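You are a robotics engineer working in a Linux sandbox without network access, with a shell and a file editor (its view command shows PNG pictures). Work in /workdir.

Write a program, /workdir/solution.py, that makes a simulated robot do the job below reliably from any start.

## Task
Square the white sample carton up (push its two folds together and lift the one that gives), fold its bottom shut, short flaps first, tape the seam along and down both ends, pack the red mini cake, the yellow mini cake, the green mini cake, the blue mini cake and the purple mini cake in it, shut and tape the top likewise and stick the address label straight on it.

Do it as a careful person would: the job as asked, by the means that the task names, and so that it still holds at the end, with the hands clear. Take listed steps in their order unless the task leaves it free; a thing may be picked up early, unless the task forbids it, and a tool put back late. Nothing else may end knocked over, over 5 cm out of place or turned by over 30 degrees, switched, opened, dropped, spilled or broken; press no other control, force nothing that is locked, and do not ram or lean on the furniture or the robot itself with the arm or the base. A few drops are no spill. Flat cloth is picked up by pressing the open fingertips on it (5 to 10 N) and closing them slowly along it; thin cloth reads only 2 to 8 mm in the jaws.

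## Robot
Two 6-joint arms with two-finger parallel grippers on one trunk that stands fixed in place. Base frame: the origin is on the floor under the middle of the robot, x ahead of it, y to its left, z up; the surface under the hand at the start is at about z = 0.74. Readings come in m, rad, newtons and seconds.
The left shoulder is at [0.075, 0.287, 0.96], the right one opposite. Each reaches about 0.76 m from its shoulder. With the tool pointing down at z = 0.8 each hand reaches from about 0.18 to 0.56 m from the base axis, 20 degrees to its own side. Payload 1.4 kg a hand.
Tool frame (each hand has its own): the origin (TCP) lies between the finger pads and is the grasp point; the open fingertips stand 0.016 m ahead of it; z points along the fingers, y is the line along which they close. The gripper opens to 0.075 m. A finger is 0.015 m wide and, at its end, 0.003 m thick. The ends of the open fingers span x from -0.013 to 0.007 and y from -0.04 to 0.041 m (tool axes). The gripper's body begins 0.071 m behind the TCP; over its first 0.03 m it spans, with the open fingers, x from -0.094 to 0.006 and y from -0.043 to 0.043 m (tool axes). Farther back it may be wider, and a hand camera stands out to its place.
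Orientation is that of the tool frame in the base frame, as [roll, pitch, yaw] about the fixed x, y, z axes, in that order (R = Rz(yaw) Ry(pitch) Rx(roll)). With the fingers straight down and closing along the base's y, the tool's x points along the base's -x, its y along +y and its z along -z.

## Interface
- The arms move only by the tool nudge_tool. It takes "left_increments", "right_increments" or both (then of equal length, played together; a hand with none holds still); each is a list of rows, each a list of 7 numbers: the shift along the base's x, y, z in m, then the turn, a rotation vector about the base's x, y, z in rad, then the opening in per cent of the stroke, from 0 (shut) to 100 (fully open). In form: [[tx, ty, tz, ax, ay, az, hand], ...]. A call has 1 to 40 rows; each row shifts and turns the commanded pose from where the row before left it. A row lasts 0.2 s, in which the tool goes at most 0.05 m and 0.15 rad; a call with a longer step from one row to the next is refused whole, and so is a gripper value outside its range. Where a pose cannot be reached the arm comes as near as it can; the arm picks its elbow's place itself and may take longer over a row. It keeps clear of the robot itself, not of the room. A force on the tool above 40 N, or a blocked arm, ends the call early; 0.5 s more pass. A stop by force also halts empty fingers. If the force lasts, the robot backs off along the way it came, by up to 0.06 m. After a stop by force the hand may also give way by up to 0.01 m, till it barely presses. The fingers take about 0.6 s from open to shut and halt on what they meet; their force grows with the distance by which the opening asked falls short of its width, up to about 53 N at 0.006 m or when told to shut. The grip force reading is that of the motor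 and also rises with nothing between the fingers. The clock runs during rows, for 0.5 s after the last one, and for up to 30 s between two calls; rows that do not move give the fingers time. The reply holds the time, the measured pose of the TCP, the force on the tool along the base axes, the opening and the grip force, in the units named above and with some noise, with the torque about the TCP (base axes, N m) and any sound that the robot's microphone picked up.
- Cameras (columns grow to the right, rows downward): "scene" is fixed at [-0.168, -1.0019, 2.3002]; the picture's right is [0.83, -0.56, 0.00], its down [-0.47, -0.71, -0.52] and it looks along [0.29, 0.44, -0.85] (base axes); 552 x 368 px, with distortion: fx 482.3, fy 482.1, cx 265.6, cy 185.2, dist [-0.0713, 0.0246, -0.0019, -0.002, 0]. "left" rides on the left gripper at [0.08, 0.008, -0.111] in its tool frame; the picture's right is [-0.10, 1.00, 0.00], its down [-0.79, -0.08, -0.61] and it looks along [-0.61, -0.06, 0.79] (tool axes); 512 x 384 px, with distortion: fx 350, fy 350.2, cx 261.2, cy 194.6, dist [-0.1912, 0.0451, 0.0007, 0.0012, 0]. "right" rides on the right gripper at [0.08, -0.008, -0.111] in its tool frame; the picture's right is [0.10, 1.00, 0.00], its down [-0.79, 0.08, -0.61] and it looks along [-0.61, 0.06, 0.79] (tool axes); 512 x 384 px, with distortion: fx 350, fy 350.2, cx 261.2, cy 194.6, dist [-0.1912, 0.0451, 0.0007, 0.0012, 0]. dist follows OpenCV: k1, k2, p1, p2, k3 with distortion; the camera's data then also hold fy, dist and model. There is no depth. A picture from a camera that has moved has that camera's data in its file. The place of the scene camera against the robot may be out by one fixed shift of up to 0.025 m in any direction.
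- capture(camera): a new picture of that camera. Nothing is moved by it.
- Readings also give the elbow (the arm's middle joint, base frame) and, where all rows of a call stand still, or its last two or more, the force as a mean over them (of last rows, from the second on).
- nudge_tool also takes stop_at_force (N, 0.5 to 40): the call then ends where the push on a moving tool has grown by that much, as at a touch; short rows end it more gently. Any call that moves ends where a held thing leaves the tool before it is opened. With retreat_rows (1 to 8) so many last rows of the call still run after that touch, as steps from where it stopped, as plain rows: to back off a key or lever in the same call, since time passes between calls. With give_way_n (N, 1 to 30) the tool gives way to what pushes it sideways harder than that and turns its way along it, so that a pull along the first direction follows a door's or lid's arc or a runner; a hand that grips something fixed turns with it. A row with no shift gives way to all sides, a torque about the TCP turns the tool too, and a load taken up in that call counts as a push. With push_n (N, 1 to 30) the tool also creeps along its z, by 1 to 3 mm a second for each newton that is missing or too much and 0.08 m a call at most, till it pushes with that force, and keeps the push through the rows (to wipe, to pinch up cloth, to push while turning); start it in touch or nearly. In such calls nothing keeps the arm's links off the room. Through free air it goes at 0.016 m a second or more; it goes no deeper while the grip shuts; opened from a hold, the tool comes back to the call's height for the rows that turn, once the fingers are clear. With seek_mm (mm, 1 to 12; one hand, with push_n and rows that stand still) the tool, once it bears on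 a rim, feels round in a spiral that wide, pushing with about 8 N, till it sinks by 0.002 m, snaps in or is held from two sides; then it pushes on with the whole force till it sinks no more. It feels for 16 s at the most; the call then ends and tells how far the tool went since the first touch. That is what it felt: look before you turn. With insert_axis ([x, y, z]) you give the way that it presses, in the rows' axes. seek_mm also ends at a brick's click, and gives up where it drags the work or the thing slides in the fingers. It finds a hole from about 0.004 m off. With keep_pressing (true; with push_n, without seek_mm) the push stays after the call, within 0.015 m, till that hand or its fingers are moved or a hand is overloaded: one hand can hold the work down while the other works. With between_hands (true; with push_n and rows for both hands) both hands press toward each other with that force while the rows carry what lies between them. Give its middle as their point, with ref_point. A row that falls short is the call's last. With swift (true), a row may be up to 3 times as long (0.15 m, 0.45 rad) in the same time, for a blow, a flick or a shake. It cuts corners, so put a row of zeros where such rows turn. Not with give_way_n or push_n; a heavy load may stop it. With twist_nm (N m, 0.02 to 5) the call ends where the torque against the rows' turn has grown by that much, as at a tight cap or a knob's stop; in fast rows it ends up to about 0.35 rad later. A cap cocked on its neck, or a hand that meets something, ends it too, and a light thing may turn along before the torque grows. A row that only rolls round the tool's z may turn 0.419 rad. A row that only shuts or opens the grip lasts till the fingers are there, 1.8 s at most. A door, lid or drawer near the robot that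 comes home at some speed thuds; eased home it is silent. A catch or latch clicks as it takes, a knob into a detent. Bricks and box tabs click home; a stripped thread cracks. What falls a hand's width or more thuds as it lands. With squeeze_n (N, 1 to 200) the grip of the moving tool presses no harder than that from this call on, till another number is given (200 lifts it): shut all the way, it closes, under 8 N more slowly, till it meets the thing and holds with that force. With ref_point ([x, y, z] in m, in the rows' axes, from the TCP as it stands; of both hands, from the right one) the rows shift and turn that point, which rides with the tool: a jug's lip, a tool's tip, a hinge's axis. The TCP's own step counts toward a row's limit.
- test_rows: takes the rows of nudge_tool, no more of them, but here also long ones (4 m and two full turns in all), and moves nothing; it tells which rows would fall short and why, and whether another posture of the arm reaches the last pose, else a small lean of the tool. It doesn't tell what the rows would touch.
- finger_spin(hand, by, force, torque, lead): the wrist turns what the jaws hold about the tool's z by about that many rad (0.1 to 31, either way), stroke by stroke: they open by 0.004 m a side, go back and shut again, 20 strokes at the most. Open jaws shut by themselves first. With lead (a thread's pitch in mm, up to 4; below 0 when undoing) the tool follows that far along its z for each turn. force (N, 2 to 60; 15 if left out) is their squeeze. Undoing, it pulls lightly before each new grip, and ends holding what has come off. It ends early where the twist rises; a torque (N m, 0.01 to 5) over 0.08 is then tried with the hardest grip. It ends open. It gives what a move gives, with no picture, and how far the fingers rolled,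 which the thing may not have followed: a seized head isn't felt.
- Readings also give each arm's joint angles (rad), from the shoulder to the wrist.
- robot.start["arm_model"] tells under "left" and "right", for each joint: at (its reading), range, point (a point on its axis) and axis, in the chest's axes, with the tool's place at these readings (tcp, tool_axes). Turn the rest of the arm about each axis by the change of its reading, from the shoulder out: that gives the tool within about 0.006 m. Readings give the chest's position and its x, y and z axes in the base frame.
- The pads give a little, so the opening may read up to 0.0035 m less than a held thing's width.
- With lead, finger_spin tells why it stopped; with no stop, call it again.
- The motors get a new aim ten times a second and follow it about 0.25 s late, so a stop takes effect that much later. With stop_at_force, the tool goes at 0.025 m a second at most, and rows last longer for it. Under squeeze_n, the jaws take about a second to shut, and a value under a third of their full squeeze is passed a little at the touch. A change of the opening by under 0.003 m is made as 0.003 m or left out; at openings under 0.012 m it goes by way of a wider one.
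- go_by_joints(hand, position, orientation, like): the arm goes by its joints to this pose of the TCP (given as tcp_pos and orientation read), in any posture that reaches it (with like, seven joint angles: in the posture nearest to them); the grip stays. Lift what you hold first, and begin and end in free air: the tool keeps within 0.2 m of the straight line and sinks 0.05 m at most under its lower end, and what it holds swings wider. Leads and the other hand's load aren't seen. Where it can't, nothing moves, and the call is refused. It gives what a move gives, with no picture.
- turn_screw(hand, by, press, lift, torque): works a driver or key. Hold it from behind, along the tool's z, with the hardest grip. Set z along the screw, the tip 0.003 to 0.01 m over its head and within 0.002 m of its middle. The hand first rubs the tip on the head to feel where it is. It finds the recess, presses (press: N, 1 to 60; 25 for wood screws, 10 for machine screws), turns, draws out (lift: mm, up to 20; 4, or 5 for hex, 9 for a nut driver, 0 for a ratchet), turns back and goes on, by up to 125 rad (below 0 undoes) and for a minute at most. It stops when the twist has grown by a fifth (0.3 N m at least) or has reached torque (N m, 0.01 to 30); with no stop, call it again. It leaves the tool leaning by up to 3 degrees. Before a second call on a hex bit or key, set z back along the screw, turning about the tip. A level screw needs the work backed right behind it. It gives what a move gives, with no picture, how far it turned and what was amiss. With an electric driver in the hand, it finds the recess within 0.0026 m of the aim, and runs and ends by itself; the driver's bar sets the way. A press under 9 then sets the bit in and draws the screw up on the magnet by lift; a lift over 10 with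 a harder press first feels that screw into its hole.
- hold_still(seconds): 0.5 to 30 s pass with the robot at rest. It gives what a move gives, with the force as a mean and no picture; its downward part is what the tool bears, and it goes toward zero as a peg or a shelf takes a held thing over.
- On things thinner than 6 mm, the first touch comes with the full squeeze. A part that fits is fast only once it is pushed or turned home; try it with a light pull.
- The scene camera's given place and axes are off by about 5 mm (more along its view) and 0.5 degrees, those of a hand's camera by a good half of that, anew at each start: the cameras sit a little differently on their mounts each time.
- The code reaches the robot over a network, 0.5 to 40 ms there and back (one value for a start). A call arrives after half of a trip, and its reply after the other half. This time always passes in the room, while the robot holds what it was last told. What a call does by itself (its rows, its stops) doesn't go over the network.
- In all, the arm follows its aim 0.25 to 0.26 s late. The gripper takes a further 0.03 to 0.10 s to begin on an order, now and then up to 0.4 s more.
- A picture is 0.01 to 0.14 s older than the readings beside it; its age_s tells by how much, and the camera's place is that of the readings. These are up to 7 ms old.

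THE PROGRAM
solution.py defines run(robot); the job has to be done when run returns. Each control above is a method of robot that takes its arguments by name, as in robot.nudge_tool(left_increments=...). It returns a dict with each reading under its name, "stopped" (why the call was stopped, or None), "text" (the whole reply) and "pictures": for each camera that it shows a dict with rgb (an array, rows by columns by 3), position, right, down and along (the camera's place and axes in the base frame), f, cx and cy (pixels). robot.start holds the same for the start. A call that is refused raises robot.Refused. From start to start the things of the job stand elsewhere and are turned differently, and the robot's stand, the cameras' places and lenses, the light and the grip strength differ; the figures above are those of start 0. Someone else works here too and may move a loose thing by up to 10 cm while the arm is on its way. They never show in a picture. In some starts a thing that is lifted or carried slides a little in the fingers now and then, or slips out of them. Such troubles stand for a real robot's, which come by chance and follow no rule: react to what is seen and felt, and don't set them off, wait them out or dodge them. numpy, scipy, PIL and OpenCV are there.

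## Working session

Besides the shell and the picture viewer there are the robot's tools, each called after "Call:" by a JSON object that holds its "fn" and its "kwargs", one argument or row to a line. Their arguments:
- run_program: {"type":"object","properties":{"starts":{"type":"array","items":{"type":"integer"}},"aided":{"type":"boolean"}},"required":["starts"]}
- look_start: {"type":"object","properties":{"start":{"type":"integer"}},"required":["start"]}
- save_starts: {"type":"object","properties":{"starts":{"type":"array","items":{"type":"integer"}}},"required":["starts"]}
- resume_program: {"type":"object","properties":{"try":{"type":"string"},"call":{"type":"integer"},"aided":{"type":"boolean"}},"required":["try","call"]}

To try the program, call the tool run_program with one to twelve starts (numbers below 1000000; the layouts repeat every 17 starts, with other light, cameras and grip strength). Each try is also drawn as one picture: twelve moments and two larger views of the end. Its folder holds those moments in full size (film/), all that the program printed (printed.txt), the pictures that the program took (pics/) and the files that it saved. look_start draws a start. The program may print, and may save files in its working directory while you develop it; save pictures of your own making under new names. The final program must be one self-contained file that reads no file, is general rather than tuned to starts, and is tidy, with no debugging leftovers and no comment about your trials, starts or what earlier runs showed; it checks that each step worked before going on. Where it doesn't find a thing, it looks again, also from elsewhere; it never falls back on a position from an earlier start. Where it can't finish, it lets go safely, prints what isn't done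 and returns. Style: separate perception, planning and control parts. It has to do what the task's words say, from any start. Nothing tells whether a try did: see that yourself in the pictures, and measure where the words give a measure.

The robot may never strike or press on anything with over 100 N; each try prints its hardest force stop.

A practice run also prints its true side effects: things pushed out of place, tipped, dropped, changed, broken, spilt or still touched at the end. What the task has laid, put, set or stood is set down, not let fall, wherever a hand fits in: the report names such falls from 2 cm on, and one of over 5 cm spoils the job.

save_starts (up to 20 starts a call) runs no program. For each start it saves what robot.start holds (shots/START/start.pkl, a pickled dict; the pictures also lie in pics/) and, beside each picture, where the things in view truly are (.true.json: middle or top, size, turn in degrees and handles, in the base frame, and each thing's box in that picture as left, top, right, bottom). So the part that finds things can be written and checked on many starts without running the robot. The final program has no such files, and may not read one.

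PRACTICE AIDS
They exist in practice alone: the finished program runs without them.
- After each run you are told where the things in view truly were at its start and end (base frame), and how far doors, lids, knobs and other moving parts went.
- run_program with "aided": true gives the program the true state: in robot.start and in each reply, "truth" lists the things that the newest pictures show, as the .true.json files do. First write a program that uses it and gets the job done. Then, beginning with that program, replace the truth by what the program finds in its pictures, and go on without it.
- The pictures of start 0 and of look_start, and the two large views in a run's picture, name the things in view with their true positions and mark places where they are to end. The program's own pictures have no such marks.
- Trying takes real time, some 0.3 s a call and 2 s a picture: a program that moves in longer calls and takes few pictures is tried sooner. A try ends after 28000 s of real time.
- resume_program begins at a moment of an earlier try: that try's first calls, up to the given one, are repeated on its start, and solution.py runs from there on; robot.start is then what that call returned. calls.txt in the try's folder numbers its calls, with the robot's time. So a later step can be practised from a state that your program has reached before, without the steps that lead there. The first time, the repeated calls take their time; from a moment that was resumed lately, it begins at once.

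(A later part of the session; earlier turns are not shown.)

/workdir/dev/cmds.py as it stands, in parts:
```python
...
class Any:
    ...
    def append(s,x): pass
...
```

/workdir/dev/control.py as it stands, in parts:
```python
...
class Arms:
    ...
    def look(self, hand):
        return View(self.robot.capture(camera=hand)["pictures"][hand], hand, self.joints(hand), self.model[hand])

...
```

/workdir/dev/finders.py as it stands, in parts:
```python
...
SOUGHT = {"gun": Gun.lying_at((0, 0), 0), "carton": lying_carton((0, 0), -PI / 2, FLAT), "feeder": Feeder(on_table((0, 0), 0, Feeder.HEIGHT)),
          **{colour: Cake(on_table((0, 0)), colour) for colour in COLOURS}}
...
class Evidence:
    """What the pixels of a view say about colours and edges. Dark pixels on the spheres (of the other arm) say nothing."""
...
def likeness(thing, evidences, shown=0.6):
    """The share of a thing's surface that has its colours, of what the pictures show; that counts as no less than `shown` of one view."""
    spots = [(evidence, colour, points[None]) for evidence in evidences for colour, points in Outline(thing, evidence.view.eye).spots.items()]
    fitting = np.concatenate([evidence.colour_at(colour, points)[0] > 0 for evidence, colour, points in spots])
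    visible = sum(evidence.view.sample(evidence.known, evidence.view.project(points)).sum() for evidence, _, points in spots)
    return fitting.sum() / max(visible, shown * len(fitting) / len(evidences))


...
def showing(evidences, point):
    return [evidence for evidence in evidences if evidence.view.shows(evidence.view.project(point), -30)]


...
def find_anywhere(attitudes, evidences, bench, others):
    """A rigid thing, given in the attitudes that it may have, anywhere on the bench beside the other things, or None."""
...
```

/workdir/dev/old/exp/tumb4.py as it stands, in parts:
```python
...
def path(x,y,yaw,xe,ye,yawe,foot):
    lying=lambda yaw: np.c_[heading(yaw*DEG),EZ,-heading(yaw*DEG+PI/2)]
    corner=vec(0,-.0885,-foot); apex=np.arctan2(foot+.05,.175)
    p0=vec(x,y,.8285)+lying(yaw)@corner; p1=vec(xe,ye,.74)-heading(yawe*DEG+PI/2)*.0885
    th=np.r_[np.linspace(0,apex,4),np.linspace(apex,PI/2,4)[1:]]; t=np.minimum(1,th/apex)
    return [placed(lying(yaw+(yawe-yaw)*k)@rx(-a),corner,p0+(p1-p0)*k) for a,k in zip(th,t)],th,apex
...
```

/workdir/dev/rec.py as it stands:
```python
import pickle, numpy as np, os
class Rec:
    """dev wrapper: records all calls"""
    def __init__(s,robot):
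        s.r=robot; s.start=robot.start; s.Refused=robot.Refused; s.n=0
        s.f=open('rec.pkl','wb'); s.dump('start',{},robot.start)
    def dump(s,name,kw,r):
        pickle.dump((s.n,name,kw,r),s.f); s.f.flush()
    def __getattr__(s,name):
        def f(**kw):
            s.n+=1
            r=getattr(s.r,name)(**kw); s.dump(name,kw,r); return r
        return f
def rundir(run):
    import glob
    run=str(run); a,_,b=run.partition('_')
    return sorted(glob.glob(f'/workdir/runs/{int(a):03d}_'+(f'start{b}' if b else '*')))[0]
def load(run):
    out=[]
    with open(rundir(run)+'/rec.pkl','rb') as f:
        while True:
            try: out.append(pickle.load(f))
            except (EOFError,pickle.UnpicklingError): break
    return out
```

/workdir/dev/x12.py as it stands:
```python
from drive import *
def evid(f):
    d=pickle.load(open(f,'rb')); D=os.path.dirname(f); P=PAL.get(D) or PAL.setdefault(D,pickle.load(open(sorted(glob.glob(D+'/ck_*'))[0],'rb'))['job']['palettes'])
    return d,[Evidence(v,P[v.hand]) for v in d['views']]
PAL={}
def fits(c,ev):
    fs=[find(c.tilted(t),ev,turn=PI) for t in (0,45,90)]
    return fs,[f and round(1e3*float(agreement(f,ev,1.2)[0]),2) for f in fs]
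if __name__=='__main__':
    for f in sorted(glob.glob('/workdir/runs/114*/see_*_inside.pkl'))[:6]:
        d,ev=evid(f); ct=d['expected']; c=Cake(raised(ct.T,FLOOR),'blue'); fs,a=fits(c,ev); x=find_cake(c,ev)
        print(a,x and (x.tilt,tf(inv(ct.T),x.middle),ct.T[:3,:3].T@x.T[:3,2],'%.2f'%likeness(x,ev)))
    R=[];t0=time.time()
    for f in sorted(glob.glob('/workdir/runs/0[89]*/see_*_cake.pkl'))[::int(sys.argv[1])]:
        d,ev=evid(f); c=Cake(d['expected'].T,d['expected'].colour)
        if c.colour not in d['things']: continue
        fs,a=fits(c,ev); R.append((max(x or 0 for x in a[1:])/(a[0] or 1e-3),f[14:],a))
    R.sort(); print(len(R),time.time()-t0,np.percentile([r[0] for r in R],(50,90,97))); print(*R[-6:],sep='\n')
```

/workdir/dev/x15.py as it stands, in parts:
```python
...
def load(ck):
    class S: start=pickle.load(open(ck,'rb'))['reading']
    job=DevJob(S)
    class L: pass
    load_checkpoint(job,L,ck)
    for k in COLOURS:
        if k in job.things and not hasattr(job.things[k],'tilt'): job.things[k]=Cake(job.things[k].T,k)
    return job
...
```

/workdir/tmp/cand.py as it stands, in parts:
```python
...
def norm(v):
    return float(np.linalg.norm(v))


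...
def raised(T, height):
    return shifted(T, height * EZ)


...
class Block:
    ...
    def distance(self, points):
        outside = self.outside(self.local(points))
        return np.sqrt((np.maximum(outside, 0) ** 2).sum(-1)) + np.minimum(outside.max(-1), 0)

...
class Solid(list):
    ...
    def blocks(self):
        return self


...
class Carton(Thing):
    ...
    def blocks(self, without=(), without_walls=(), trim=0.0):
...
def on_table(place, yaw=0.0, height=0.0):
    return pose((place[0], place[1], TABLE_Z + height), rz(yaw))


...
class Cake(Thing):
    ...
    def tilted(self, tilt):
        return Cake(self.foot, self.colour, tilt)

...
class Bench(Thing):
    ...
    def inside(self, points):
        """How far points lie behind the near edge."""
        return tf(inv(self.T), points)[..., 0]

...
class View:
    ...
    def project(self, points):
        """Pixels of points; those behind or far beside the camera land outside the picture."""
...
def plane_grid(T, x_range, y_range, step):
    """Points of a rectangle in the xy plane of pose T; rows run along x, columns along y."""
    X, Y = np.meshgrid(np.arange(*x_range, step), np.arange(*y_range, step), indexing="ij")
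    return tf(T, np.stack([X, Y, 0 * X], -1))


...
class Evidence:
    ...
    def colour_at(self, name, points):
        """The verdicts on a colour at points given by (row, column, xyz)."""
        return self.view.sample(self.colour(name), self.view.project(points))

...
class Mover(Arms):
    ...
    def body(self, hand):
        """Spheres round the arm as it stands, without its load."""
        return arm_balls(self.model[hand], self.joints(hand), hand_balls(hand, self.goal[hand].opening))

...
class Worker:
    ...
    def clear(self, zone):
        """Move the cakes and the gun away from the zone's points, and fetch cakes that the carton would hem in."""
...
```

Call:
{"fn": "run_program", "kwargs": {
  "starts": [395,396,397],
  "aided": true
}}

```text
start 395: the program ran to its end; ended at 1324 s after 734 calls; force stops 0; side effects: none; picture: runs/119_start395/film.png
truly, at the start (base frame, m): white sample carton middle [0.49, -0.233, 0.742], turned -90.0 degrees; mini cake middle [0.442, 0.24, 0.76], turned 81.0 degrees; white sample carton inside top [0.446, -0.233, 0.828], turned -90.0 degrees; mini cake middle [0.579, 0.186, 0.76], turned -65.0 degrees; mini cake middle [0.355, -0.013, 0.76], turned 168.0 degrees; mini cake middle [0.531, -0.04, 0.76], turned 149.0 degrees; mini cake middle [0.351, 0.261, 0.76], turned -73.0 degrees; address label middle [0.611, 0.071, 0.815], turned -92.0 degrees; white sample carton left bottom flap middle [0.4, -0.198, 0.749], turned to 0.0 degrees (shut 90.0, open 0.0); white sample carton front bottom flap middle [0.396, -0.233, 0.742], turned to 0.0 degrees (shut 90.0, open 0.0); white sample carton left wall middle [0.49, -0.198, 0.749], turned to 2.0 degrees (shut 90.0, open 0.0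); white sample carton left top flap middle [0.58, -0.197, 0.749], turned to 0.0 degrees (shut 90.0, open 0.0); white sample carton back bottom flap middle [0.396, -0.403, 0.752], turned to 0.0 degrees (shut 90.0, open 0.0); white sample carton front top flap middle [0.584, -0.233, 0.742], turned to 0.0 degrees (shut 90.0, open 0.0); label feeder middle [0.637, 0.07, 0.777], turned -92.0 degrees; white sample carton back wall middle [0.49, -0.403, 0.752], turned to 178.0 degrees (shut 90.0, open 0.0)
truly, at the end (base frame, m): white sample carton middle [0.521, -0.167, 0.792], turned -57.0 degrees; mini cake middle [0.45, -0.111, 0.767], turned 112.0 degrees; white sample carton inside top [0.448, -0.213, 0.748], turned -57.0 degrees; mini cake middle [0.375, -0.167, 0.767], turned 161.0 degrees; mini cake middle [0.466, -0.164, 0.767], turned 179.0 degrees; mini cake middle [0.398, -0.218, 0.766], turned -11.0 degrees; mini cake middle [0.452, -0.223, 0.764], turned -40.0 degrees; address label middle [0.611, 0.071, 0.815], turned -92.0 degrees; white sample carton left top flap middle [0.382, -0.11, 0.882], turned to -0.6 degrees (shut 90.0, open 0.0); white sample carton back top flap middle [0.358, -0.271, 0.881], turned to -28.4 degrees (shut 90.0, open 0.0); white sample carton left wall middle [0.382, -0.111, 0.792], turned to 90.0 degrees (shut 90.0, open 0.0); white sample carton front top flap middle [0.538, -0.156, 0.881], turned to -27.3 degrees (shut 90.0, open 0.0); white sample carton back wall middle [0.375, -0.26, 0.792], turned to 90.0 degrees (shut 90.0, open 0.0); white sample carton right top flap middle [0.514, -0.316, 0.882], turned to -0.0 degrees (shut 90.0, open 0.0); white sample carton left bottom flap middle [0.406, -0.147, 0.746], turned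 to 89.9 degrees (shut 90.0, open 0.0); white sample carton front bottom flap middle [0.485, -0.19, 0.742], turned to 90.2 degrees (shut 90.0, open 0.0)
truly, parts that move: white sample carton left bottom flap turns from 90 (shut) to 0 (open) degrees: 0 at the start, 0 to 103.2 on the way, 89.9 at the end; white sample carton front bottom flap turns from 90 (shut) to 0 (open) degrees: 0 at the start, -54.2 to 90.3 on the way, 90.2 at the end; white sample carton left wall turns from 90 (shut) to 0 (open) degrees: 2 at the start, 2 to 135 on the way, 90 at the end; white sample carton left top flap turns from 90 (shut) to 0 (open) degrees: 0 at the start, -0.6 to 0 on the way, -0.6 at the end; white sample carton back bottom flap turns from 90 (shut) to 0 (open) degrees: 0 at the start, -41.5 to 90.3 on the way, 90.2 at the end; white sample carton front top flap turns from 90 (shut) to 0 (open) degrees: 0 at the start, -51.3 to 23.8 on the way, -27.3 at the end; white sample carton back wall turns from 90 (shut) to 0 (open) degrees: 178 at the start, 45 to 178 on the way, 90 at the end; white sample carton right bottom flap turns from 90 (shut) to 0 (open) degrees: -0 at the start, -0 to 149.2 on the way, 89.9 at the end
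Trouble: forced drop.
Trouble: forced drop.
Trouble: forced drop.
reached top

start 396: the program ran to its end; ended at 1456 s after 810 calls; force stops 0; side effects: none; picture: runs/119_start396/film.png
truly, at the start (base frame, m): white sample carton middle [0.549, -0.247, 0.742], turned -110.0 degrees; mini cake middle [0.39, 0.066, 0.76], turned 1.0 degrees; white sample carton inside top [0.507, -0.232, 0.828], turned -110.0 degrees; mini cake middle [0.657, 0.17, 0.76], turned 126.0 degrees; mini cake middle [0.385, -0.093, 0.76], turned -87.0 degrees; mini cake middle [0.557, 0.041, 0.76], turned -45.0 degrees; mini cake middle [0.519, -0.05, 0.76], turned 107.0 degrees; address label middle [0.673, -0.009, 0.815], turned -82.0 degrees; white sample carton front bottom flap middle [0.46, -0.215, 0.742], turned to 0.0 degrees (shut 90.0, open 0.0); white sample carton back bottom flap middle [0.403, -0.375, 0.752], turned to 0.0 degrees (shut 90.0, open 0.0); white sample carton left bottom flap middle [0.476, -0.183, 0.749], turned to 0.0 degrees (shut 90.0, open 0.0); white sample carton left wall middle [0.561, -0.214, 0.749], turned to 2.0 degrees (shut 90.0, open 0.0); white sample carton back wall middle [0.492, -0.407, 0.752], turned to 178.0 degrees (shut 90.0, open 0.0); white sample carton front top flap middle [0.637, -0.278, 0.742], turned to 0.0 degrees (shut 90.0, open 0.0); white sample carton left top flap middle [0.645, -0.244, 0.749], turned to 0.0 degrees (shut 90.0, open 0.0); white sample carton back top flap middle [0.58, -0.438, 0.752], turned to 0.0 degrees (shut 90.0, open 0.0)
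truly, at the end (base frame, m): white sample carton middle [0.518, -0.185, 0.792], turned -58.0 degrees; mini cake middle [0.438, -0.135, 0.767], turned 76.0 degrees; white sample carton inside top [0.445, -0.231, 0.748], turned -58.0 degrees; mini cake middle [0.368, -0.185, 0.767], turned 7.0 degrees; mini cake middle [0.47, -0.192, 0.766], turned -136.0 degrees; mini cake middle [0.394, -0.233, 0.766], turned -23.0 degrees; mini cake middle [0.448, -0.241, 0.764], turned -104.0 degrees; address label middle [0.673, -0.009, 0.815], turned -82.0 degrees; white sample carton left top flap middle [0.38, -0.128, 0.882], turned to 0.7 degrees (shut 90.0, open 0.0); white sample carton back top flap middle [0.354, -0.287, 0.881], turned to -28.2 degrees (shut 90.0, open 0.0); white sample carton left wall middle [0.38, -0.127, 0.792], turned to 90.0 degrees (shut 90.0, open 0.0); white sample carton front top flap middle [0.532, -0.176, 0.883], turned to -22.2 degrees (shut 90.0, open 0.0); white sample carton back wall middle [0.371, -0.277, 0.792], turned to 90.0 degrees (shut 90.0, open 0.0); white sample carton right top flap middle [0.51, -0.334, 0.882], turned to -0.0 degrees (shut 90.0, open 0.0); white sample carton left bottom flap middle [0.403, -0.164, 0.746], turned to 89.9 degrees (shut 90.0, open 0.0); white sample carton front bottom flap middle [0.482, -0.208, 0.742], turned to 90.2 degrees (shut 90.0, open 0.0)
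truly, parts that move: white sample carton front bottom flap turns from 90 (shut) to 0 (open) degrees: 0 at the start, -53.2 to 90.3 on the way, 90.2 at the end; white sample carton back bottom flap turns from 90 (shut) to 0 (open) degrees: 0 at the start, -51.5 to 90.3 on the way, 90.2 at the end; white sample carton left bottom flap turns from 90 (shut) to 0 (open) degrees: 0 at the start, 0 to 101.4 on the way, 89.9 at the end; white sample carton left wall turns from 90 (shut) to 0 (open) degrees: 2 at the start, 2 to 135 on the way, 90 at the end; white sample carton back wall turns from 90 (shut) to 0 (open) degrees: 178 at the start, 45 to 178 on the way, 90 at the end; white sample carton front top flap turns from 90 (shut) to 0 (open) degrees: 0 at the start, -42.9 to 21.5 on the way, -22.2 at the end; white sample carton left top flap turns from 90 (shut) to 0 (open) degrees: 0 at the start, 0 to 1 on the way, 0.7 at the end; white sample carton back top flap turns from 90 (shut) to 0 (open) degrees: 0 at the start, -52.9 to 3.6 on the way, -28.2 at the end
Trouble: forced drop.
Trouble: an arm was stopped on its way: stopped in row 5 (right hand): the held thing left the tool; the commanded pose is now the measured one.
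Trouble: forced drop.
Trouble: forced drop.
reached top

start 397: the program ran to its end; ended at 1539 s after 880 calls; force stops 0; side effects: so navy was dropped, not set down; mini cake was let fall 8 cm into its place; picture: runs/119_start397/film.png
truly, at the start (base frame, m): white sample carton middle [0.376, -0.136, 0.742], turned -96.0 degrees; mini cake middle [0.357, 0.289, 0.76], turned 117.0 degrees; white sample carton inside top [0.332, -0.131, 0.828], turned -96.0 degrees; mini cake middle [0.503, 0.012, 0.76], turned -90.0 degrees; mini cake middle [0.316, 0.186, 0.76], turned 63.0 degrees; mini cake middle [0.276, 0.281, 0.76], turned 81.0 degrees; mini cake middle [0.423, 0.139, 0.76], turned 176.0 degrees; address label middle [0.537, 0.115, 0.815], turned -96.0 degrees; white sample carton left bottom flap middle [0.29, -0.092, 0.749], turned to 0.0 degrees (shut 90.0, open 0.0); white sample carton front bottom flap middle [0.283, -0.126, 0.742], turned to 0.0 degrees (shut 90.0, open 0.0); white sample carton left wall middle [0.38, -0.101, 0.749], turned to 2.0 degrees (shut 90.0, open 0.0); white sample carton back bottom flap middle [0.266, -0.295, 0.752], turned to 0.0 degrees (shut 90.0, open 0.0); white sample carton left top flap middle [0.469, -0.11, 0.749], turned to 0.0 degrees (shut 90.0, open 0.0); white sample carton front top flap middle [0.47, -0.145, 0.742], turned to 0.0 degrees (shut 90.0, open 0.0); white sample carton back wall middle [0.36, -0.305, 0.752], turned to 178.0 degrees (shut 90.0, open 0.0); white sample carton right bottom flap middle [0.267, -0.331, 0.745], turned to -0.0 degrees (shut 90.0, open 0.0)
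truly, at the end (base frame, m): white sample carton middle [0.509, -0.17, 0.792], turned -58.0 degrees; mini cake middle [0.434, -0.118, 0.767], turned 160.0 degrees; white sample carton inside top [0.435, -0.216, 0.748], turned -58.0 degrees; mini cake middle [0.361, -0.167, 0.767], turned 132.0 degrees; mini cake middle [0.456, -0.172, 0.766], turned 165.0 degrees; mini cake middle [0.296, -0.069, 0.767], turned 135.0 degrees; mini cake middle [0.423, 0.139, 0.76], turned 176.0 degrees; address label middle [0.537, 0.115, 0.815], turned -96.0 degrees; white sample carton left top flap middle [0.371, -0.112, 0.882], turned to 0.2 degrees (shut 90.0, open 0.0); white sample carton back top flap middle [0.344, -0.272, 0.881], turned to -28.0 degrees (shut 90.0, open 0.0); white sample carton left wall middle [0.371, -0.112, 0.792], turned to 90.1 degrees (shut 90.0, open 0.0); white sample carton front top flap middle [0.526, -0.159, 0.881], turned to -28.2 degrees (shut 90.0, open 0.0); white sample carton right top flap middle [0.499, -0.319, 0.882], turned to -0.0 degrees (shut 90.0, open 0.0); white sample carton back wall middle [0.361, -0.261, 0.792], turned to 89.9 degrees (shut 90.0, open 0.0); white sample carton left bottom flap middle [0.394, -0.149, 0.746], turned to 89.9 degrees (shut 90.0, open 0.0); white sample carton right wall middle [0.499, -0.319, 0.792], turned to 90.1 degrees (shut 90.0, open 0.0)
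truly, parts that move: white sample carton left bottom flap turns from 90 (shut) to 0 (open) degrees: 0 at the start, -0.1 to 103.5 on the way, 89.9 at the end; white sample carton front bottom flap turns from 90 (shut) to 0 (open) degrees: 0 at the start, -53.3 to 90.3 on the way, 90.2 at the end; white sample carton left wall turns from 90 (shut) to 0 (open) degrees: 2 at the start, 2 to 135 on the way, 90.1 at the end; white sample carton back bottom flap turns from 90 (shut) to 0 (open) degrees: 0 at the start, -42.7 to 90.3 on the way, 90.2 at the end; white sample carton left top flap turns from 90 (shut) to 0 (open) degrees: 0 at the start, -0.7 to 0.2 on the way, 0.2 at the end; white sample carton front top flap turns from 90 (shut) to 0 (open) degrees: 0 at the start, -52.8 to 23.3 on the way, -28.2 at the end; white sample carton back wall turns from 90 (shut) to 0 (open) degrees: 178 at the start, 45 to 178 on the way, 89.9 at the end; white sample carton right bottom flap turns from 90 (shut) to 0 (open) degrees: -0 at the start, -1.3 to 149.6 on the way, 89.9 at the end
Trouble: forced drop.
Trouble: forced drop.
Trouble: forced drop.
Trouble: the blue cake is not to be found.
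Trouble: the blue cake is not to be found.
Trouble: the blue cake is not to be found.
Trouble: the blue cake is not to be found.
Trouble: the blue cake is not to be found.
reached blue
```

```bash
cd /workdir; for s in 395 396 397; do echo == $s; grep -E "FORCED|TROUBLE|LIFT|TILT|NONE|MOVED" runs/119_start$s/log.txt | cut -c1-150 | grep -v "TILT 0 true 0" | head -50; done
```

```text
== 395
LIFT 57 left green width 0.0529
FORCED DROP 58 left green
TROUBLE 60 forced drop < upend:211 square:164 make_room:66 clear:337 move_cake:265 pick_cake:249 lift_cake:15
LIFT 116 left green width 0.0527
LIFT 133 right blue width 0.0525
LIFT 152 right gun width 0.0218
LIFT 330 right gun width 0.0218
LIFT 446 right red width 0.0534
FORCED DROP 448 right red
TROUBLE 450 forced drop < pack:447 fetch_cake:430 pick_cake:249 lift_cake:15
LIFT 514 right red width 0.0530
LIFT 541 left yellow width 0.0541
LIFT 556 right yellow width 0.0534
LIFT 581 right green width 0.0527
FORCED DROP 583 right green
TROUBLE 585 forced drop < pack:447 fetch_cake:430 pick_cake:249 lift_cake:15
  TILT 0 true 24 at [0.385 0.064 0.76 ] err [-10.4  -0.6  -8. ]
LIFT 648 right green width 0.0578
LIFT 676 right blue width 0.0525
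LIFT 700 left purple width 0.0541
LIFT 716 right purple width 0.0525
== 396
LIFT 57 left green width 0.0544
FORCED DROP 58 left green
TROUBLE 60 forced drop < upend:211 square:164 make_room:66 clear:337 move_cake:265 pick_cake:249 lift_cake:15
LIFT 115 left green width 0.0540
LIFT 131 left purple width 0.0540
LIFT 217 right gun width 0.0218
LIFT 345 right gun width 0.0218
TROUBLE 349 an arm was stopped on its way: stopped in row 5 (right hand): the held thing left the tool; the commanded pose is now the measured one < c
LIFT 386 right gun width 0.0218
LIFT 409 right gun width 0.0218
LIFT 530 right red width 0.0525
FORCED DROP 532 right red
TROUBLE 534 forced drop < pack:447 fetch_cake:430 pick_cake:249 lift_cake:15
LIFT 597 right red width 0.0525
LIFT 621 left yellow width 0.0533
LIFT 637 right yellow width 0.0540
LIFT 662 right green width 0.0533
FORCED DROP 664 right green
TROUBLE 666 forced drop < pack:447 fetch_cake:430 pick_cake:249 lift_cake:15
LIFT 729 right green width 0.0538
LIFT 753 left blue width 0.0540
LIFT 768 right blue width 0.0540
LIFT 793 right purple width 0.0527
== 397
LIFT 57 left yellow width 0.0538
FORCED DROP 58 left yellow
TROUBLE 60 forced drop < upend:211 square:164 make_room:66 clear:337 move_cake:265 pick_cake:249 lift_cake:15
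LIFT 113 left yellow width 0.0526
LIFT 132 right gun width 0.0218
LIFT 308 right gun width 0.0218
LIFT 422 right red width 0.0530
LIFT 448 right yellow width 0.0538
FORCED DROP 450 right yellow
TROUBLE 452 forced drop < pack:447 fetch_cake:430 pick_cake:249 lift_cake:15
LIFT 515 right yellow width 0.0538
LIFT 540 right green width 0.0542
LIFT 565 left blue width 0.0534
LIFT 581 right blue width 0.0538
FORCED DROP 583 right blue
TROUBLE 585 forced drop < pack:447 fetch_cake:430 pick_cake:249 lift_cake:15
TROUBLE 641 the blue cake is not to be found < pack:447 fetch_cake:424 stand_cake:271 known:97 look_for:91 confirm:21
TROUBLE 697 the blue cake is not to be found < pack:447 fetch_cake:424 stand_cake:271 known:97 look_for:91 confirm:21
TROUBLE 753 the blue cake is not to be found < pack:441 known:97 look_for:91 confirm:21
TROUBLE 809 the blue cake is not to be found < pack:441 known:97 look_for:91 confirm:21
TROUBLE 865 the blue cake is not to be found < pack:441 known:97 look_for:91 confirm:21
```

View /workdir/runs/119_start397/film.png

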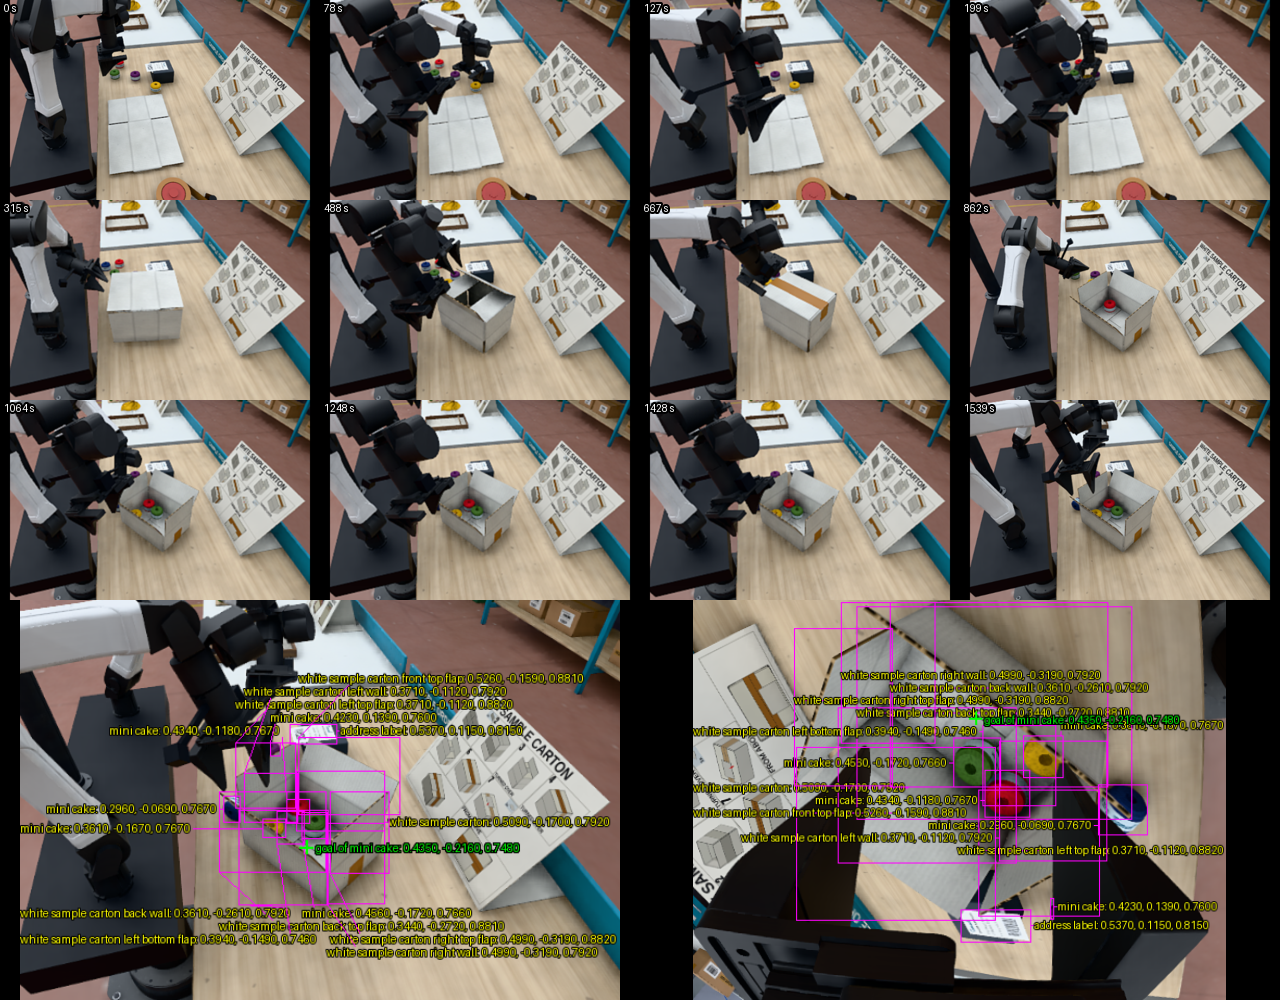

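```bash
cd /workdir/dev; grep -n "def find_anywhere" -A16 finders.py; grep -n "def rough_places" -A32 finders.py; grep -n "^def find(" -A22 finders.py; grep -n "^def likeness" -A16 finders.py views.py; grep -n "LOOKOUTS =" -A2 *.py
```

```text
325:def find_anywhere(attitudes, evidences, bench, others):
326-    """A rigid thing, given in the attitudes that it may have, anywhere on the bench beside the other things, or None."""
327-    def free(points):
328-        return np.all([np.abs(bench.inside(points) - 0.3) < 0.3] + [block.distance(points) > 0.018 for other in others for block in other.blocks()], 0)
329-
330-    centred = [thing.moved_to(shifted(thing.T, np.r_[vec(0.48, -0.2) - thing.middle[:2], 0])) for thing in attitudes]
331-    places = [place for thing in centred
332-              for place in rough_places(thing, evidences, (0.32, 0.68), thing.TURN, 3 if thing.TURN else 6, thing.middle + 2 * EZ, free)]
333-    found = [find(place, showing(evidences, place.middle), 0.02, 10 * DEG) for place in places if showing(evidences, place.middle)]
334-    return max((thing for thing in found if thing and free(thing.middle)),
335-               key=lambda thing: agreement(thing, showing(evidences, thing.middle), 1.2), default=None)
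336-
337-
338-def find_things(evidences):
339-    """Whatever views of the whole table show of the things as they are laid out for the job."""
340-    bench = Bench(find_border(evidences, on_table((0.28, -0.2)), (0.2, 0), 16 * DEG, 0.55, ("wood", 1), ("wood", -1)))
341-    board = Board(find_border(evidences, bench.T @ pose((0.52, 0, 0)), (0.08, 0.22), 12 * DEG, 0.2, ("white", 1), ("wood", 1)))
157:def rough_places(thing, evidences, reach, turn, count, eye=None, free=None):
158-    """The likeliest distinct places of a thing, by colours alone, within a reach (x, y) and a turn of where it is thought to be."""
159-    step = 0.008 + 0.04 * thing.SIZE
160-    moves = slides(thing.middle, around(reach[0], step), around(reach[1], step), around(turn, step / (0.6 * thing.SIZE)))
161-    if free:
162-        moves = moves[free((moves @ np.r_[thing.middle, 1])[:, :3])]
163-    scores = np.zeros(len(moves))
164-    for evidence in evidences:
165-        outline = Outline(thing, evidence.view.eye if eye is None else eye, count=18)
166-        shown = np.flatnonzero(evidence.view.shows(evidence.view.project((moves @ np.r_[thing.middle, 1])[:, :3]), -80))
167-        for chosen in np.array_split(shown, len(shown) // 2000 + 1) if len(shown) else ():
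168-            scores[chosen] += outline.agreement(evidence, moves[chosen])
169-    marks, places = np.concatenate([moves @ np.r_[thing.middle + 0.5 * thing.SIZE * side * EX, 1] for side in (-1, 1)], 1), []
170-    for _ in range(count):
171-        places.append(thing.moved_to(moves[scores.argmax()] @ thing.T))
172-        scores[np.linalg.norm(marks - marks[scores.argmax()], axis=1) < 3 * step] = -9
173-    return places
174-
175-
176-def likeness(thing, evidences, shown=0.6):
177-    """The share of a thing's surface that has its colours, of what the pictures show; that counts as no less than `shown` of one view."""
178-    spots = [(evidence, colour, points[None]) for evidence in evidences for colour, points in Outline(thing, evidence.view.eye).spots.items()]
179-    fitting = np.concatenate([evidence.colour_at(colour, points)[0] > 0 for evidence, colour, points in spots])
180-    visible = sum(evidence.view.sample(evidence.known, evidence.view.project(points)).sum() for evidence, _, points in spots)
181-    return fitting.sum() / max(visible, shown * len(fitting) / len(evidences))
182-
183-
184-def find(thing, evidences, reach=0.12, turn=35 * DEG, shown=0.6):
185-    """A rigid thing near where it is thought to be, or None."""
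186-    found = rough_places(thing, evidences, (reach, reach), min(turn, thing.TURN), 2)
187-    for step, blur in ((0.004, 3), (0.001, 1.2)):
188-        found = [nudged(thing, evidences, step, blur) for thing in found]
189-    thing = max(found, key=lambda thing: agreement(thing, evidences, 1.2))
184:def find(thing, evidences, reach=0.12, turn=35 * DEG, shown=0.6):
185-    """A rigid thing near where it is thought to be, or None."""
186-    found = rough_places(thing, evidences, (reach, reach), min(turn, thing.TURN), 2)
187-    for step, blur in ((0.004, 3), (0.001, 1.2)):
188-        found = [nudged(thing, evidences, step, blur) for thing in found]
189-    thing = max(found, key=lambda thing: agreement(thing, evidences, 1.2))
190-    return thing if likeness(thing, evidences, shown) > 0.6 else None
191-
192-
193-def shows_knob(cake, evidence):
194-    """Whether the knob, which is darker than all round it, shows where the cake is thought to have its top."""
195-    rings = tf(cake.T, np.array([[radius * heading(k * PI / 12) + 0.038 * EZ for k in range(24)] for radius in (0.004, 0.015)]))
196-    knob, face = evidence.view.sample(evidence.rgb.max(2), evidence.view.project(rings))
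197-    return np.median(knob) < 0.8 * np.percentile(face, 25)
198-
199-
200-def attitude_fit(cake, evidence):
201-    """How much of the cake's colour in a view it can account for in this attitude, and the cake at the place where it does.
202-    One that leans on something looks much like one that stands, and is less likely."""
203-    outline, moves = Outline(cake, evidence.view.eye, count=44), slides(cake.middle, around(0.024, 0.002), around(0.024, 0.002), [0])
204-    outline.spots.pop("white", None)
205-    areas = outline.agreement(evidence, moves) * (0.9 if cake.tilt % 90 else 1)
206-    return areas.max(), cake.moved_to(moves[areas.argmax()] @ cake.T)
finders.py:176:def likeness(thing, evidences, shown=0.6):
finders.py-177-    """The share of a thing's surface that has its colours, of what the pictures show; that counts as no less than `shown` of one view."""
finders.py-178-    spots = [(evidence, colour, points[None]) for evidence in evidences for colour, points in Outline(thing, evidence.view.eye).spots.items()]
finders.py-179-    fitting = np.concatenate([evidence.colour_at(colour, points)[0] > 0 for evidence, colour, points in spots])
finders.py-180-    visible = sum(evidence.view.sample(evidence.known, evidence.view.project(points)).sum() for evidence, _, points in spots)
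finders.py-181-    return fitting.sum() / max(visible, shown * len(fitting) / len(evidences))
finders.py-182-
finders.py-183-
finders.py-184-def find(thing, evidences, reach=0.12, turn=35 * DEG, shown=0.6):
finders.py-185-    """A rigid thing near where it is thought to be, or None."""
finders.py-186-    found = rough_places(thing, evidences, (reach, reach), min(turn, thing.TURN), 2)
finders.py-187-    for step, blur in ((0.004, 3), (0.001, 1.2)):
finders.py-188-        found = [nudged(thing, evidences, step, blur) for thing in found]
finders.py-189-    thing = max(found, key=lambda thing: agreement(thing, evidences, 1.2))
finders.py-190-    return thing if likeness(thing, evidences, shown) > 0.6 else None
finders.py-191-
finders.py-192-
worker.py:15:LOOKOUTS = (("left", 0.4, 0.05), ("right", 0.42, -0.55), ("left", 0.6, 0.2), ("right", 0.3, -0.25), ("left", 0.62, -0.1),
worker.py-16-            ("right", 0.65, -0.4), ("left", 0.3, 0.3), ("right", 0.45, -0.1))
worker.py-17-
```

```bash
cd /workdir/dev; grep -n "def look(self, hand)" -A8 control.py; grep -n "^def showing" -A4 finders.py; ls ../runs/119_start397 | grep ck_ | sed -n '18,40p' | tr '\n' ' '; cat > x25.py <<'E'
from x12 import *
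from x15 import load
import rec, finders
def search_case(run,start,a,b):
    f='/workdir/tmp/sc_%s_%s_%d.pkl'%(run,start,a); D='/workdir/runs/%d_start%d/'%(run,start)
    ck=[c for c in sorted(glob.glob(D+'ck_*')) if a<int(os.path.basename(c).split('_')[1])<b][0]; job=load(ck); n0=int(os.path.basename(ck).split('_')[1])
    if not os.path.exists(f):
        L=CACHE.get(D) or CACHE.setdefault(D,rec.load('%d_%d'%(run,start))); V=[]
        for n,name,kw,r in L:
            if name!='capture': job.arms.reading=r
            elif n0<n<=b and not glob.glob(D+'see_%03d_*'%n):
                class R: capture=staticmethod(lambda camera: r)
                job.arms.robot=R; V.append((job.arms.look(kw['camera']),job.arms.reading))
        pickle.dump(V,open(f,'wb'))
    E=[]
    for v,job.arms.reading in pickle.load(open(f,'rb')): E.append(Evidence(v,job.palettes[v.hand],job.arms.body(OTHER[v.hand])))
    return job,E
CACHE={}
if __name__=='__main__':
    job,E=search_case(119,397,585,641); print(len(E)); p=vec(.296,-.069,.767); S=showing(E,p); print(len(S),[e.view.project(p).round() for e in E])
    old=finders.find
    def f(t,ev,*a):
        r=old(t,ev,*a); print(t.tilt,t.middle,len(ev),'%.2f'%likeness(t,ev),r and r.middle); return r
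    finders.find=f; c=SOUGHT['blue']
    print(find_anywhere([c,c.tilted(90)],E,job.things['bench'],[o for k,o in job.things.items() if k not in('blue','table')]))
    cv2.imwrite('/workdir/tmp/s1.png',cv2.resize(np.vstack([np.hstack([np.uint8(e.view.rgb) for e in E[k:k+4]]) for k in (0,4)])[...,::-1],None,fx=.65,fy=.65))
E
time ./py x25.py
```

```text
50:    def look(self, hand):
51-        return View(self.robot.capture(camera=hand)["pictures"][hand], hand, self.joints(hand), self.model[hand])
52-
53-    def within_reach(self, hand, T, at=TIP):
54-        """The pose, or if that is beyond reach, the one least turned about a point of the tool that is not."""
55-        if self.model[hand].margin(T) > -0.01:
56-            return T
57-        poses = poses_at([tf(T, at)], LEANS @ T[:3, :3], at)[0]
58-        return poses[np.argmax(np.minimum(self.model[hand].margin(poses), 0))]
283:def showing(evidences, point):
284-    return [evidence for evidence in evidences if evidence.view.shows(evidence.view.project(point), -30)]
285-
286-
287-def has_left(thing, evidence):
ck_414_red.pkl ck_441_yellow.pkl ck_468_yellow.pkl ck_532_green.pkl ck_558_blue.pkl ck_600_blue.pkl ck_656_blue.pkl ck_712_blue.pkl ck_768_blue.pkl ck_824_blue.pkl ck_880_blue.pkl 8
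4 [array([220.,  27.]), array([602., 334.]), array([-1000., -1000.]), array([264., 261.]), array([445., -63.]), array([-1000., -1000.]), array([263., 339.]), array([232.,  39.])]
0 [ 0.282 -0.086  0.76 ] 4 0.44 None
0 [0.73  0.466 0.76 ] 6 0.08 None
90 [ 0.407 -0.283  0.767] 6 0.44 None
90 [ 0.386 -0.252  0.767] 6 0.45 None
90 [ 0.376 -0.231  0.767] 6 0.44 None
None
real	0m2.973s
user	0m4.228s
sys	0m0.144s
```

View /workdir/tmp/s1.png

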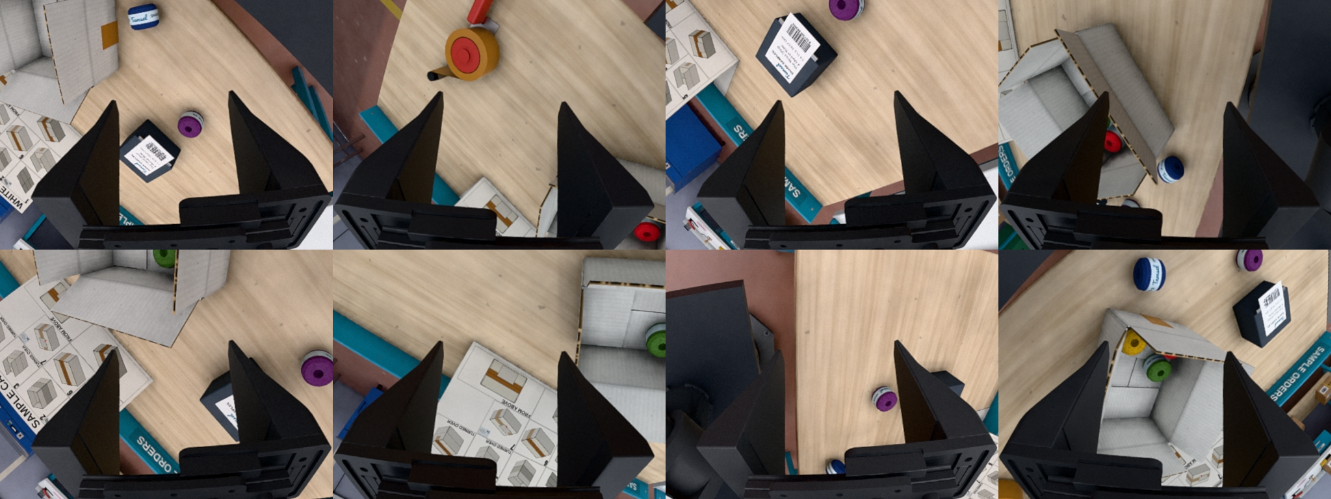

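```bash
cd /workdir/dev; grep -n "def colour_at" -B1 -A12 views.py finders.py; grep -n "^def plane_grid" -A6 *.py | head -12; grep -n "^def holds" -A10 finders.py; grep -n "^def find_moved" -A22 finders.py; grep -n "^def has_left" -A8 finders.py; sed -n 338,352p finders.py; grep -n "def survey" -A26 worker.py
```

```text
finders.py-77-
finders.py:78:    def colour_at(self, name, points):
finders.py-79-        """The verdicts on a colour at points given by (row, column, xyz)."""
finders.py-80-        return self.view.sample(self.colour(name), self.view.project(points))
finders.py-81-
finders.py-82-    def edges_at(self, pieces, blur):
finders.py-83-        """How clearly pieces of edge, given by (row, column, end, xyz), show; below 0 where they do not."""
finders.py-84-        ends = self.view.project(pieces).astype(np.float32)
finders.py-85-        first, along = ends[:, :, 0], ends[:, :, 1] - ends[:, :, 0]
finders.py-86-        across = along[..., ::-1] * np.float32([1, -1]) * (blur / (np.linalg.norm(along, axis=-1, keepdims=True) + 1e-6))
finders.py-87-        spots = [first + part * along for part in (0.15, 0.5, 0.85)]
finders.py-88-        steps = np.array([self.view.sample(self.shades(blur), uv + across) - self.view.sample(self.shades(blur), uv - across) for uv in spots])
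finders.py-89-        contrast = np.maximum(np.linalg.norm(steps.mean(0), axis=-1) - 0.7 * np.sqrt(steps.var(0).sum(-1)), 0)
finders.py-90-        return (contrast / (contrast + 0.12) - 0.2) * self.view.sample(self.known, spots[0]) * self.view.sample(self.known, spots[2])
views.py:62:def plane_grid(T, x_range, y_range, step):
views.py-63-    """Points of a rectangle in the xy plane of pose T; rows run along x, columns along y."""
views.py-64-    X, Y = np.meshgrid(np.arange(*x_range, step), np.arange(*y_range, step), indexing="ij")
views.py-65-    return tf(T, np.stack([X, Y, 0 * X], -1))
views.py-66-
views.py-67-
views.py-68-def table_features(view):
358:def holds(carton, colour, evidences):
359-    """Whether the top of a cake shows inside the open carton."""
360-    return share(colour, evidences, carton.T @ pose((FLOOR + 0.035) * EZ), (-0.115, 0.115), (-0.08, 0.08)) > 0.015
361-
362-
363-def shows_label(T, evidences):
364-    return share("white", evidences, T, (-0.02, 0.05), (-0.03, 0.03)) > 0.4
365-
366-
367-def taped_share(carton, evidences, first, last):
368-    """The share of the seam between two places along it on which tape shows."""
304:def find_moved(things, evidences):
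305-    """Those of the named things that have left their places and show elsewhere."""
306-    moved_things = {}
307-    for name, thing in things.items():
308-        views = [evidence for evidence in evidences if has_left(thing, evidence)]
309-        found = find(thing, views, shown=0.8) if views else None
310-        if found and separation(found, thing) > 0.02:
311-            moved_things[name] = found
312-    return moved_things
313-
314-
315-def stays(thing, evidences):
316-    """Whether what little the pictures show of a thing is where it is thought to be."""
317-    return likeness(thing, evidences, 0.05) > 0.6
318-
319-
320-def handle_outline(T, evidence):
321-    """Where red shows on and around the handle of a gun at T."""
322-    return evidence.colour_at("red", plane_grid(T @ pose(0.016 * EZ), (-0.31, -0.12), (0.01, 0.056), 0.001)) > 0
323-
324-
325-def find_anywhere(attitudes, evidences, bench, others):
326-    """A rigid thing, given in the attitudes that it may have, anywhere on the bench beside the other things, or None."""
287:def has_left(thing, evidence):
288-    """Whether bare wood shows where a thing is thought to be."""
289-    spots = Outline(thing, evidence.view.eye).spots
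290-    return np.concatenate([(evidence.colour_at("wood", points[None]) > 0) & (evidence.colour_at(colour, points[None]) < 0)
291-                           for colour, points in spots.items()], 1).mean() > 0.45
292-
293-
294-def edge_fit(thing, evidences):
295-    """How clearly, on average, the edges of a thing show at about the place where it is thought to be; near 0 if it is not there."""
def find_things(evidences):
    """Whatever views of the whole table show of the things as they are laid out for the job."""
    bench = Bench(find_border(evidences, on_table((0.28, -0.2)), (0.2, 0), 16 * DEG, 0.55, ("wood", 1), ("wood", -1)))
    board = Board(find_border(evidences, bench.T @ pose((0.52, 0, 0)), (0.08, 0.22), 12 * DEG, 0.2, ("white", 1), ("wood", 1)))
    things = {"bench": bench, "board": board}
    for name, thing in SOUGHT.items():
        thing = find_anywhere([thing], evidences, bench, things.values())
        if thing:
            things[name] = thing
    return things


def share(colour, evidences, T, x_range, y_range):
    """The share of a rectangle in the xy plane of T that has the colour, in the view from its z side that shows most of that.
    Up to half of the rectangle may be hidden."""
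41:    def survey(self):
42-        """Look over the whole table, calibrate the arms on it and find the things."""
43-        arms, views = self.arms, []
44-        arms.swing({hand: [PARK[hand]] for hand in SIDE})
45-        for hand in SIDE:
46-            for posture in SURVEY[hand]:
47-                arms.jump(hand, vec(*posture))
48-                arms.rest()
49-                views.append(arms.look(hand))
50-            arms.jump(hand, PARK[hand])
51-        models, misfit = calibrate(views)
52-        confirm(misfit < 1.5, "the views of the table do not fit together")
53-        arms.adopt(models)
54-        self.palettes = {hand: Palette([view for view in views if view.hand == hand]) for hand in SIDE}
55-        self.things.update(find_things([Evidence(view, self.palettes[view.hand]) for view in views]))
56-        for name in SOUGHT:
57-            self.known(name)
58-
59-    def look(self, hands, on_wood=None):
60-        self.arms.rest()
61-        self.seen = [Evidence(self.arms.look(hand), self.palettes[hand], self.arms.body(OTHER[hand]), on_wood) for hand in hands]
62-        return self.seen
63-
64-    def view_from(self, hands, target, distance=0.42, sight=None):
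65-        """Bring the hands' cameras to where they see the target."""
66-        def viewpoints(hands):
67-            poses = {}
```

```bash
cd /workdir/dev; grep -n "^class Outline" -A48 finders.py; grep -n "class Drum" -A8 things.py; grep -n "class Block" -A8 things.py
```

```text
93:class Outline:
94-    """Spots on the faces and pieces of the edges of a thing that can be seen from an eye."""
95-    EDGE_WIDTH = 0.04
96-
97-    def __init__(self, thing, eye, solids=None, count=26):
98-        solids = solids or thing.solids()
99-        step = 2 * thing.SIZE / count
100-        screen = pose(thing.middle, frame(thing.middle - eye, x=(0.31, 0.53, 0.17)))
101-        rays = plane_grid(screen, (-thing.SIZE, thing.SIZE), (-thing.SIZE, thing.SIZE), step).reshape(-1, 3) - eye
102-        pieces = np.concatenate([solid.edges() for solid in solids])
103-        reach = np.array([solid.hit(eye, np.r_[rays, pieces.mean(1) - eye]) for solid in solids])
104-        nearest, colours = reach.min(0), np.array([solid.colour for solid in solids])[reach[:, :len(rays)].argmin(0)]
105-        self.pieces, nearest = pieces[nearest[len(rays):] > 0.998], nearest[:len(rays)]
106-        self.spots = {colour: eye + rays[chosen] * nearest[chosen, None] for colour in set(colours)
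107-                      for chosen in [(colours == colour) & np.isfinite(nearest)] if chosen.any()}
108-        self.area = step ** 2
109-        ends = (self.pieces - eye) @ screen[:3, :3]
110-        ends = ends[..., :2] / ends[..., 2:]
111-        length = np.linalg.norm(ends[:, 1] - ends[:, 0], axis=1) + 1e-9
112-        along, offset = (ends[:, 1] - ends[:, 0]) / length[:, None], ends.mean(1)[:, None] - ends.mean(1)
113-        overlap = ((along @ along.T) ** 8 * np.exp(-((offset * along[:, ::-1] * (1, -1)).sum(2) / 0.012) ** 2)
114-                   * np.maximum(1 - np.abs((offset * along).sum(2)) / length, 0))
115-        self.edge_areas = self.EDGE_WIDTH * np.minimum(length * norm(thing.middle - eye), 0.04) / np.maximum(overlap.sum(1), 1)
116-
117-    def agreement(self, evidence, moves, blur=None):
118-        """For each of the moves, the area (m2) of the thing that the evidence then speaks for; with a blur, edges count too."""
119-        def after(points):
120-            return (points.reshape(-1, 3) @ moves[:, :3, :3].transpose(0, 2, 1) + moves[:, None, :3, 3]).reshape(len(moves), *points.shape)
121-
122-        total = self.area * sum(evidence.colour_at(colour, after(spots)).sum(1) for colour, spots in self.spots.items())
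123-        if blur and len(self.pieces):
124-            total = total + evidence.edges_at(after(self.pieces), blur) @ self.edge_areas
125-        return total
126-
127-
128-def slides(about, xs, ys, angles):
129-    """All moves along the table by these shifts and turns."""
130-    x, y, angle = (values.ravel() for values in np.meshgrid(xs, ys, angles))
131-    moves = np.tile(np.eye(4), (len(x), 1, 1))
132-    moves[:, :3, :3] = turns(2, angle)
133-    moves[:, :3, 3] = about - moves[:, :3, :3] @ about + np.c_[x, y, 0 * x]
134-    return moves
135-
136-
137-def around(reach, step):
138-    return np.arange(-round(reach / step), round(reach / step) + 1) * step
139-
140-
141-def agreement(thing, evidences, blur, moves=np.eye(4)[None]):
63:class Drum(Block):
64-    """A cylinder about the z axis of a frame."""
65-
66-    def __init__(self, T, radius, z, colour=None):
67-        super().__init__(T, (-radius, radius), (-radius, radius), z, colour)
68-
69-    def outside(self, local):
70-        return np.stack([np.hypot(local[..., 0], local[..., 1]), np.abs(local[..., 2])], -1) - self.half[1:]
71-
25:class Block:
26-    """A box-shaped solid, given by its range along each axis of a frame."""
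27-
28-    def __init__(self, T, x, y, z, colour=None):
29-        self.T, self.colour = T @ pose((sum(x) / 2, sum(y) / 2, sum(z) / 2)), colour
30-        self.half = np.abs([x[1] - x[0], y[1] - y[0], z[1] - z[0]]) / 2
31-
32-    def local(self, points):
33-        return (points - self.T[:3, 3]) @ self.T[:3, :3]
```

```bash
cd /workdir/dev; cat > x26.py <<'E'
from x25 import *
def peaks(colour,evidences,bench,others):
    grid = plane_grid(raised(on_table((0.48, -0.2)), 0.03), (-0.32, 0.32), (-0.68, 0.68), 0.004)
    free=np.all([np.abs(bench.inside(grid) - 0.3) < 0.3] + [block.distance(grid) > 0.018 for other in others for block in other.blocks()], 0)
    amount = cv2.GaussianBlur(np.float32(free * sum(evidence.colour_at(colour, grid) > 0 for evidence in evidences)), (0, 0), 5)
    out=[]
    for _ in range(2):
        k=np.unravel_index(amount.argmax(),amount.shape); out.append((grid[k],float(amount[k]))); amount[np.linalg.norm(grid-grid[k],axis=-1)<.08]=0
    return out
for start in (395,396,397):
    log_=open('/workdir/runs/119_start%d/log.txt'%start).read().split('\n'); CACHE.clear()
    for i,l in enumerate(log_):
        if 'forced drop' in l:
            a=int(l.split()[1]); nx=next(x for x in log_[i+1:] if x.startswith(('THING','TROUBLE'))); b=int(nx.split()[1])
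            job,E=search_case(119,start,a,b); row=[]
            for c in COLOURS:
                (p,m),(q,m2)=peaks(c,E,job.things['bench'],[o for k,o in job.things.items() if k not in(c,'table')])
                row.append('%s %.2f/%.2f %s'%(c[0],m,m2,'%dmm'%(1000*norm((p-job.things[c].middle)[:2])) if c in job.things else ('packed' if c in job.packed else 'LOST')+str(p[:2].round(2))))
            print(start,a,len(E),' | '.join(row))
E
time ./py x26.py
```

```text
395 60 8 r 1.84/0.06 2mm | y 1.84/0.28 0mm | g 3.05/0.02 LOST[ 0.34 -0.01] | b 1.47/0.01 4mm | p 1.12/0.01 1mm
395 450 8 r 1.84/0.05 LOST[0.46 0.24] | y 1.84/0.28 5mm | g 3.09/0.02 3mm | b 2.39/0.01 5mm | p 1.09/0.01 1mm
395 585 8 r 0.47/0.05 packed[ 0.44 -0.12] | y 0.28/0.16 packed[0.52 0.48] | g 2.34/0.03 LOST[0.38 0.06] | b 2.28/0.01 2mm | p 1.14/0.01 2mm
396 60 8 r 2.99/0.06 3mm | y 2.34/0.16 5mm | g 2.26/0.02 LOST[ 0.39 -0.09] | b 2.04/0.01 1mm | p 2.30/0.01 1mm
396 534 8 r 2.66/0.05 LOST[0.41 0.06] | y 2.81/0.17 1mm | g 2.71/0.01 2mm | b 2.04/0.01 1mm | p 2.75/0.01 3mm
396 666 8 r 0.28/0.04 packed[ 0.44 -0.13] | y 0.41/0.18 packed[ 0.39 -0.19] | g 2.88/0.02 LOST[0.48 0.07] | b 2.03/0.01 4mm | p 2.80/0.01 3mm
397 60 8 r 1.22/0.01 2mm | y 1.97/0.07 LOST[0.49 0.02] | g 0.81/0.03 5mm | b 1.14/0.00 2mm | p 2.61/0.01 2mm
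397 452 8 r 0.87/0.01 packed[ 0.43 -0.12] | y 3.02/0.06 LOST[0.39 0.07] | g 0.86/0.02 5mm | b 1.12/0.00 2mm | p 2.71/0.01 2mm
397 585 8 r 0.76/0.00 packed[ 0.43 -0.12] | y 0.48/0.07 packed[ 0.37 -0.17] | g 1.23/0.00 packed[ 0.46 -0.18] | b 1.31/0.04 LOST[ 0.29 -0.07] | p 2.74/0.01 2mm
real	0m5.812s
user	0m7.460s
sys	0m0.211s
```

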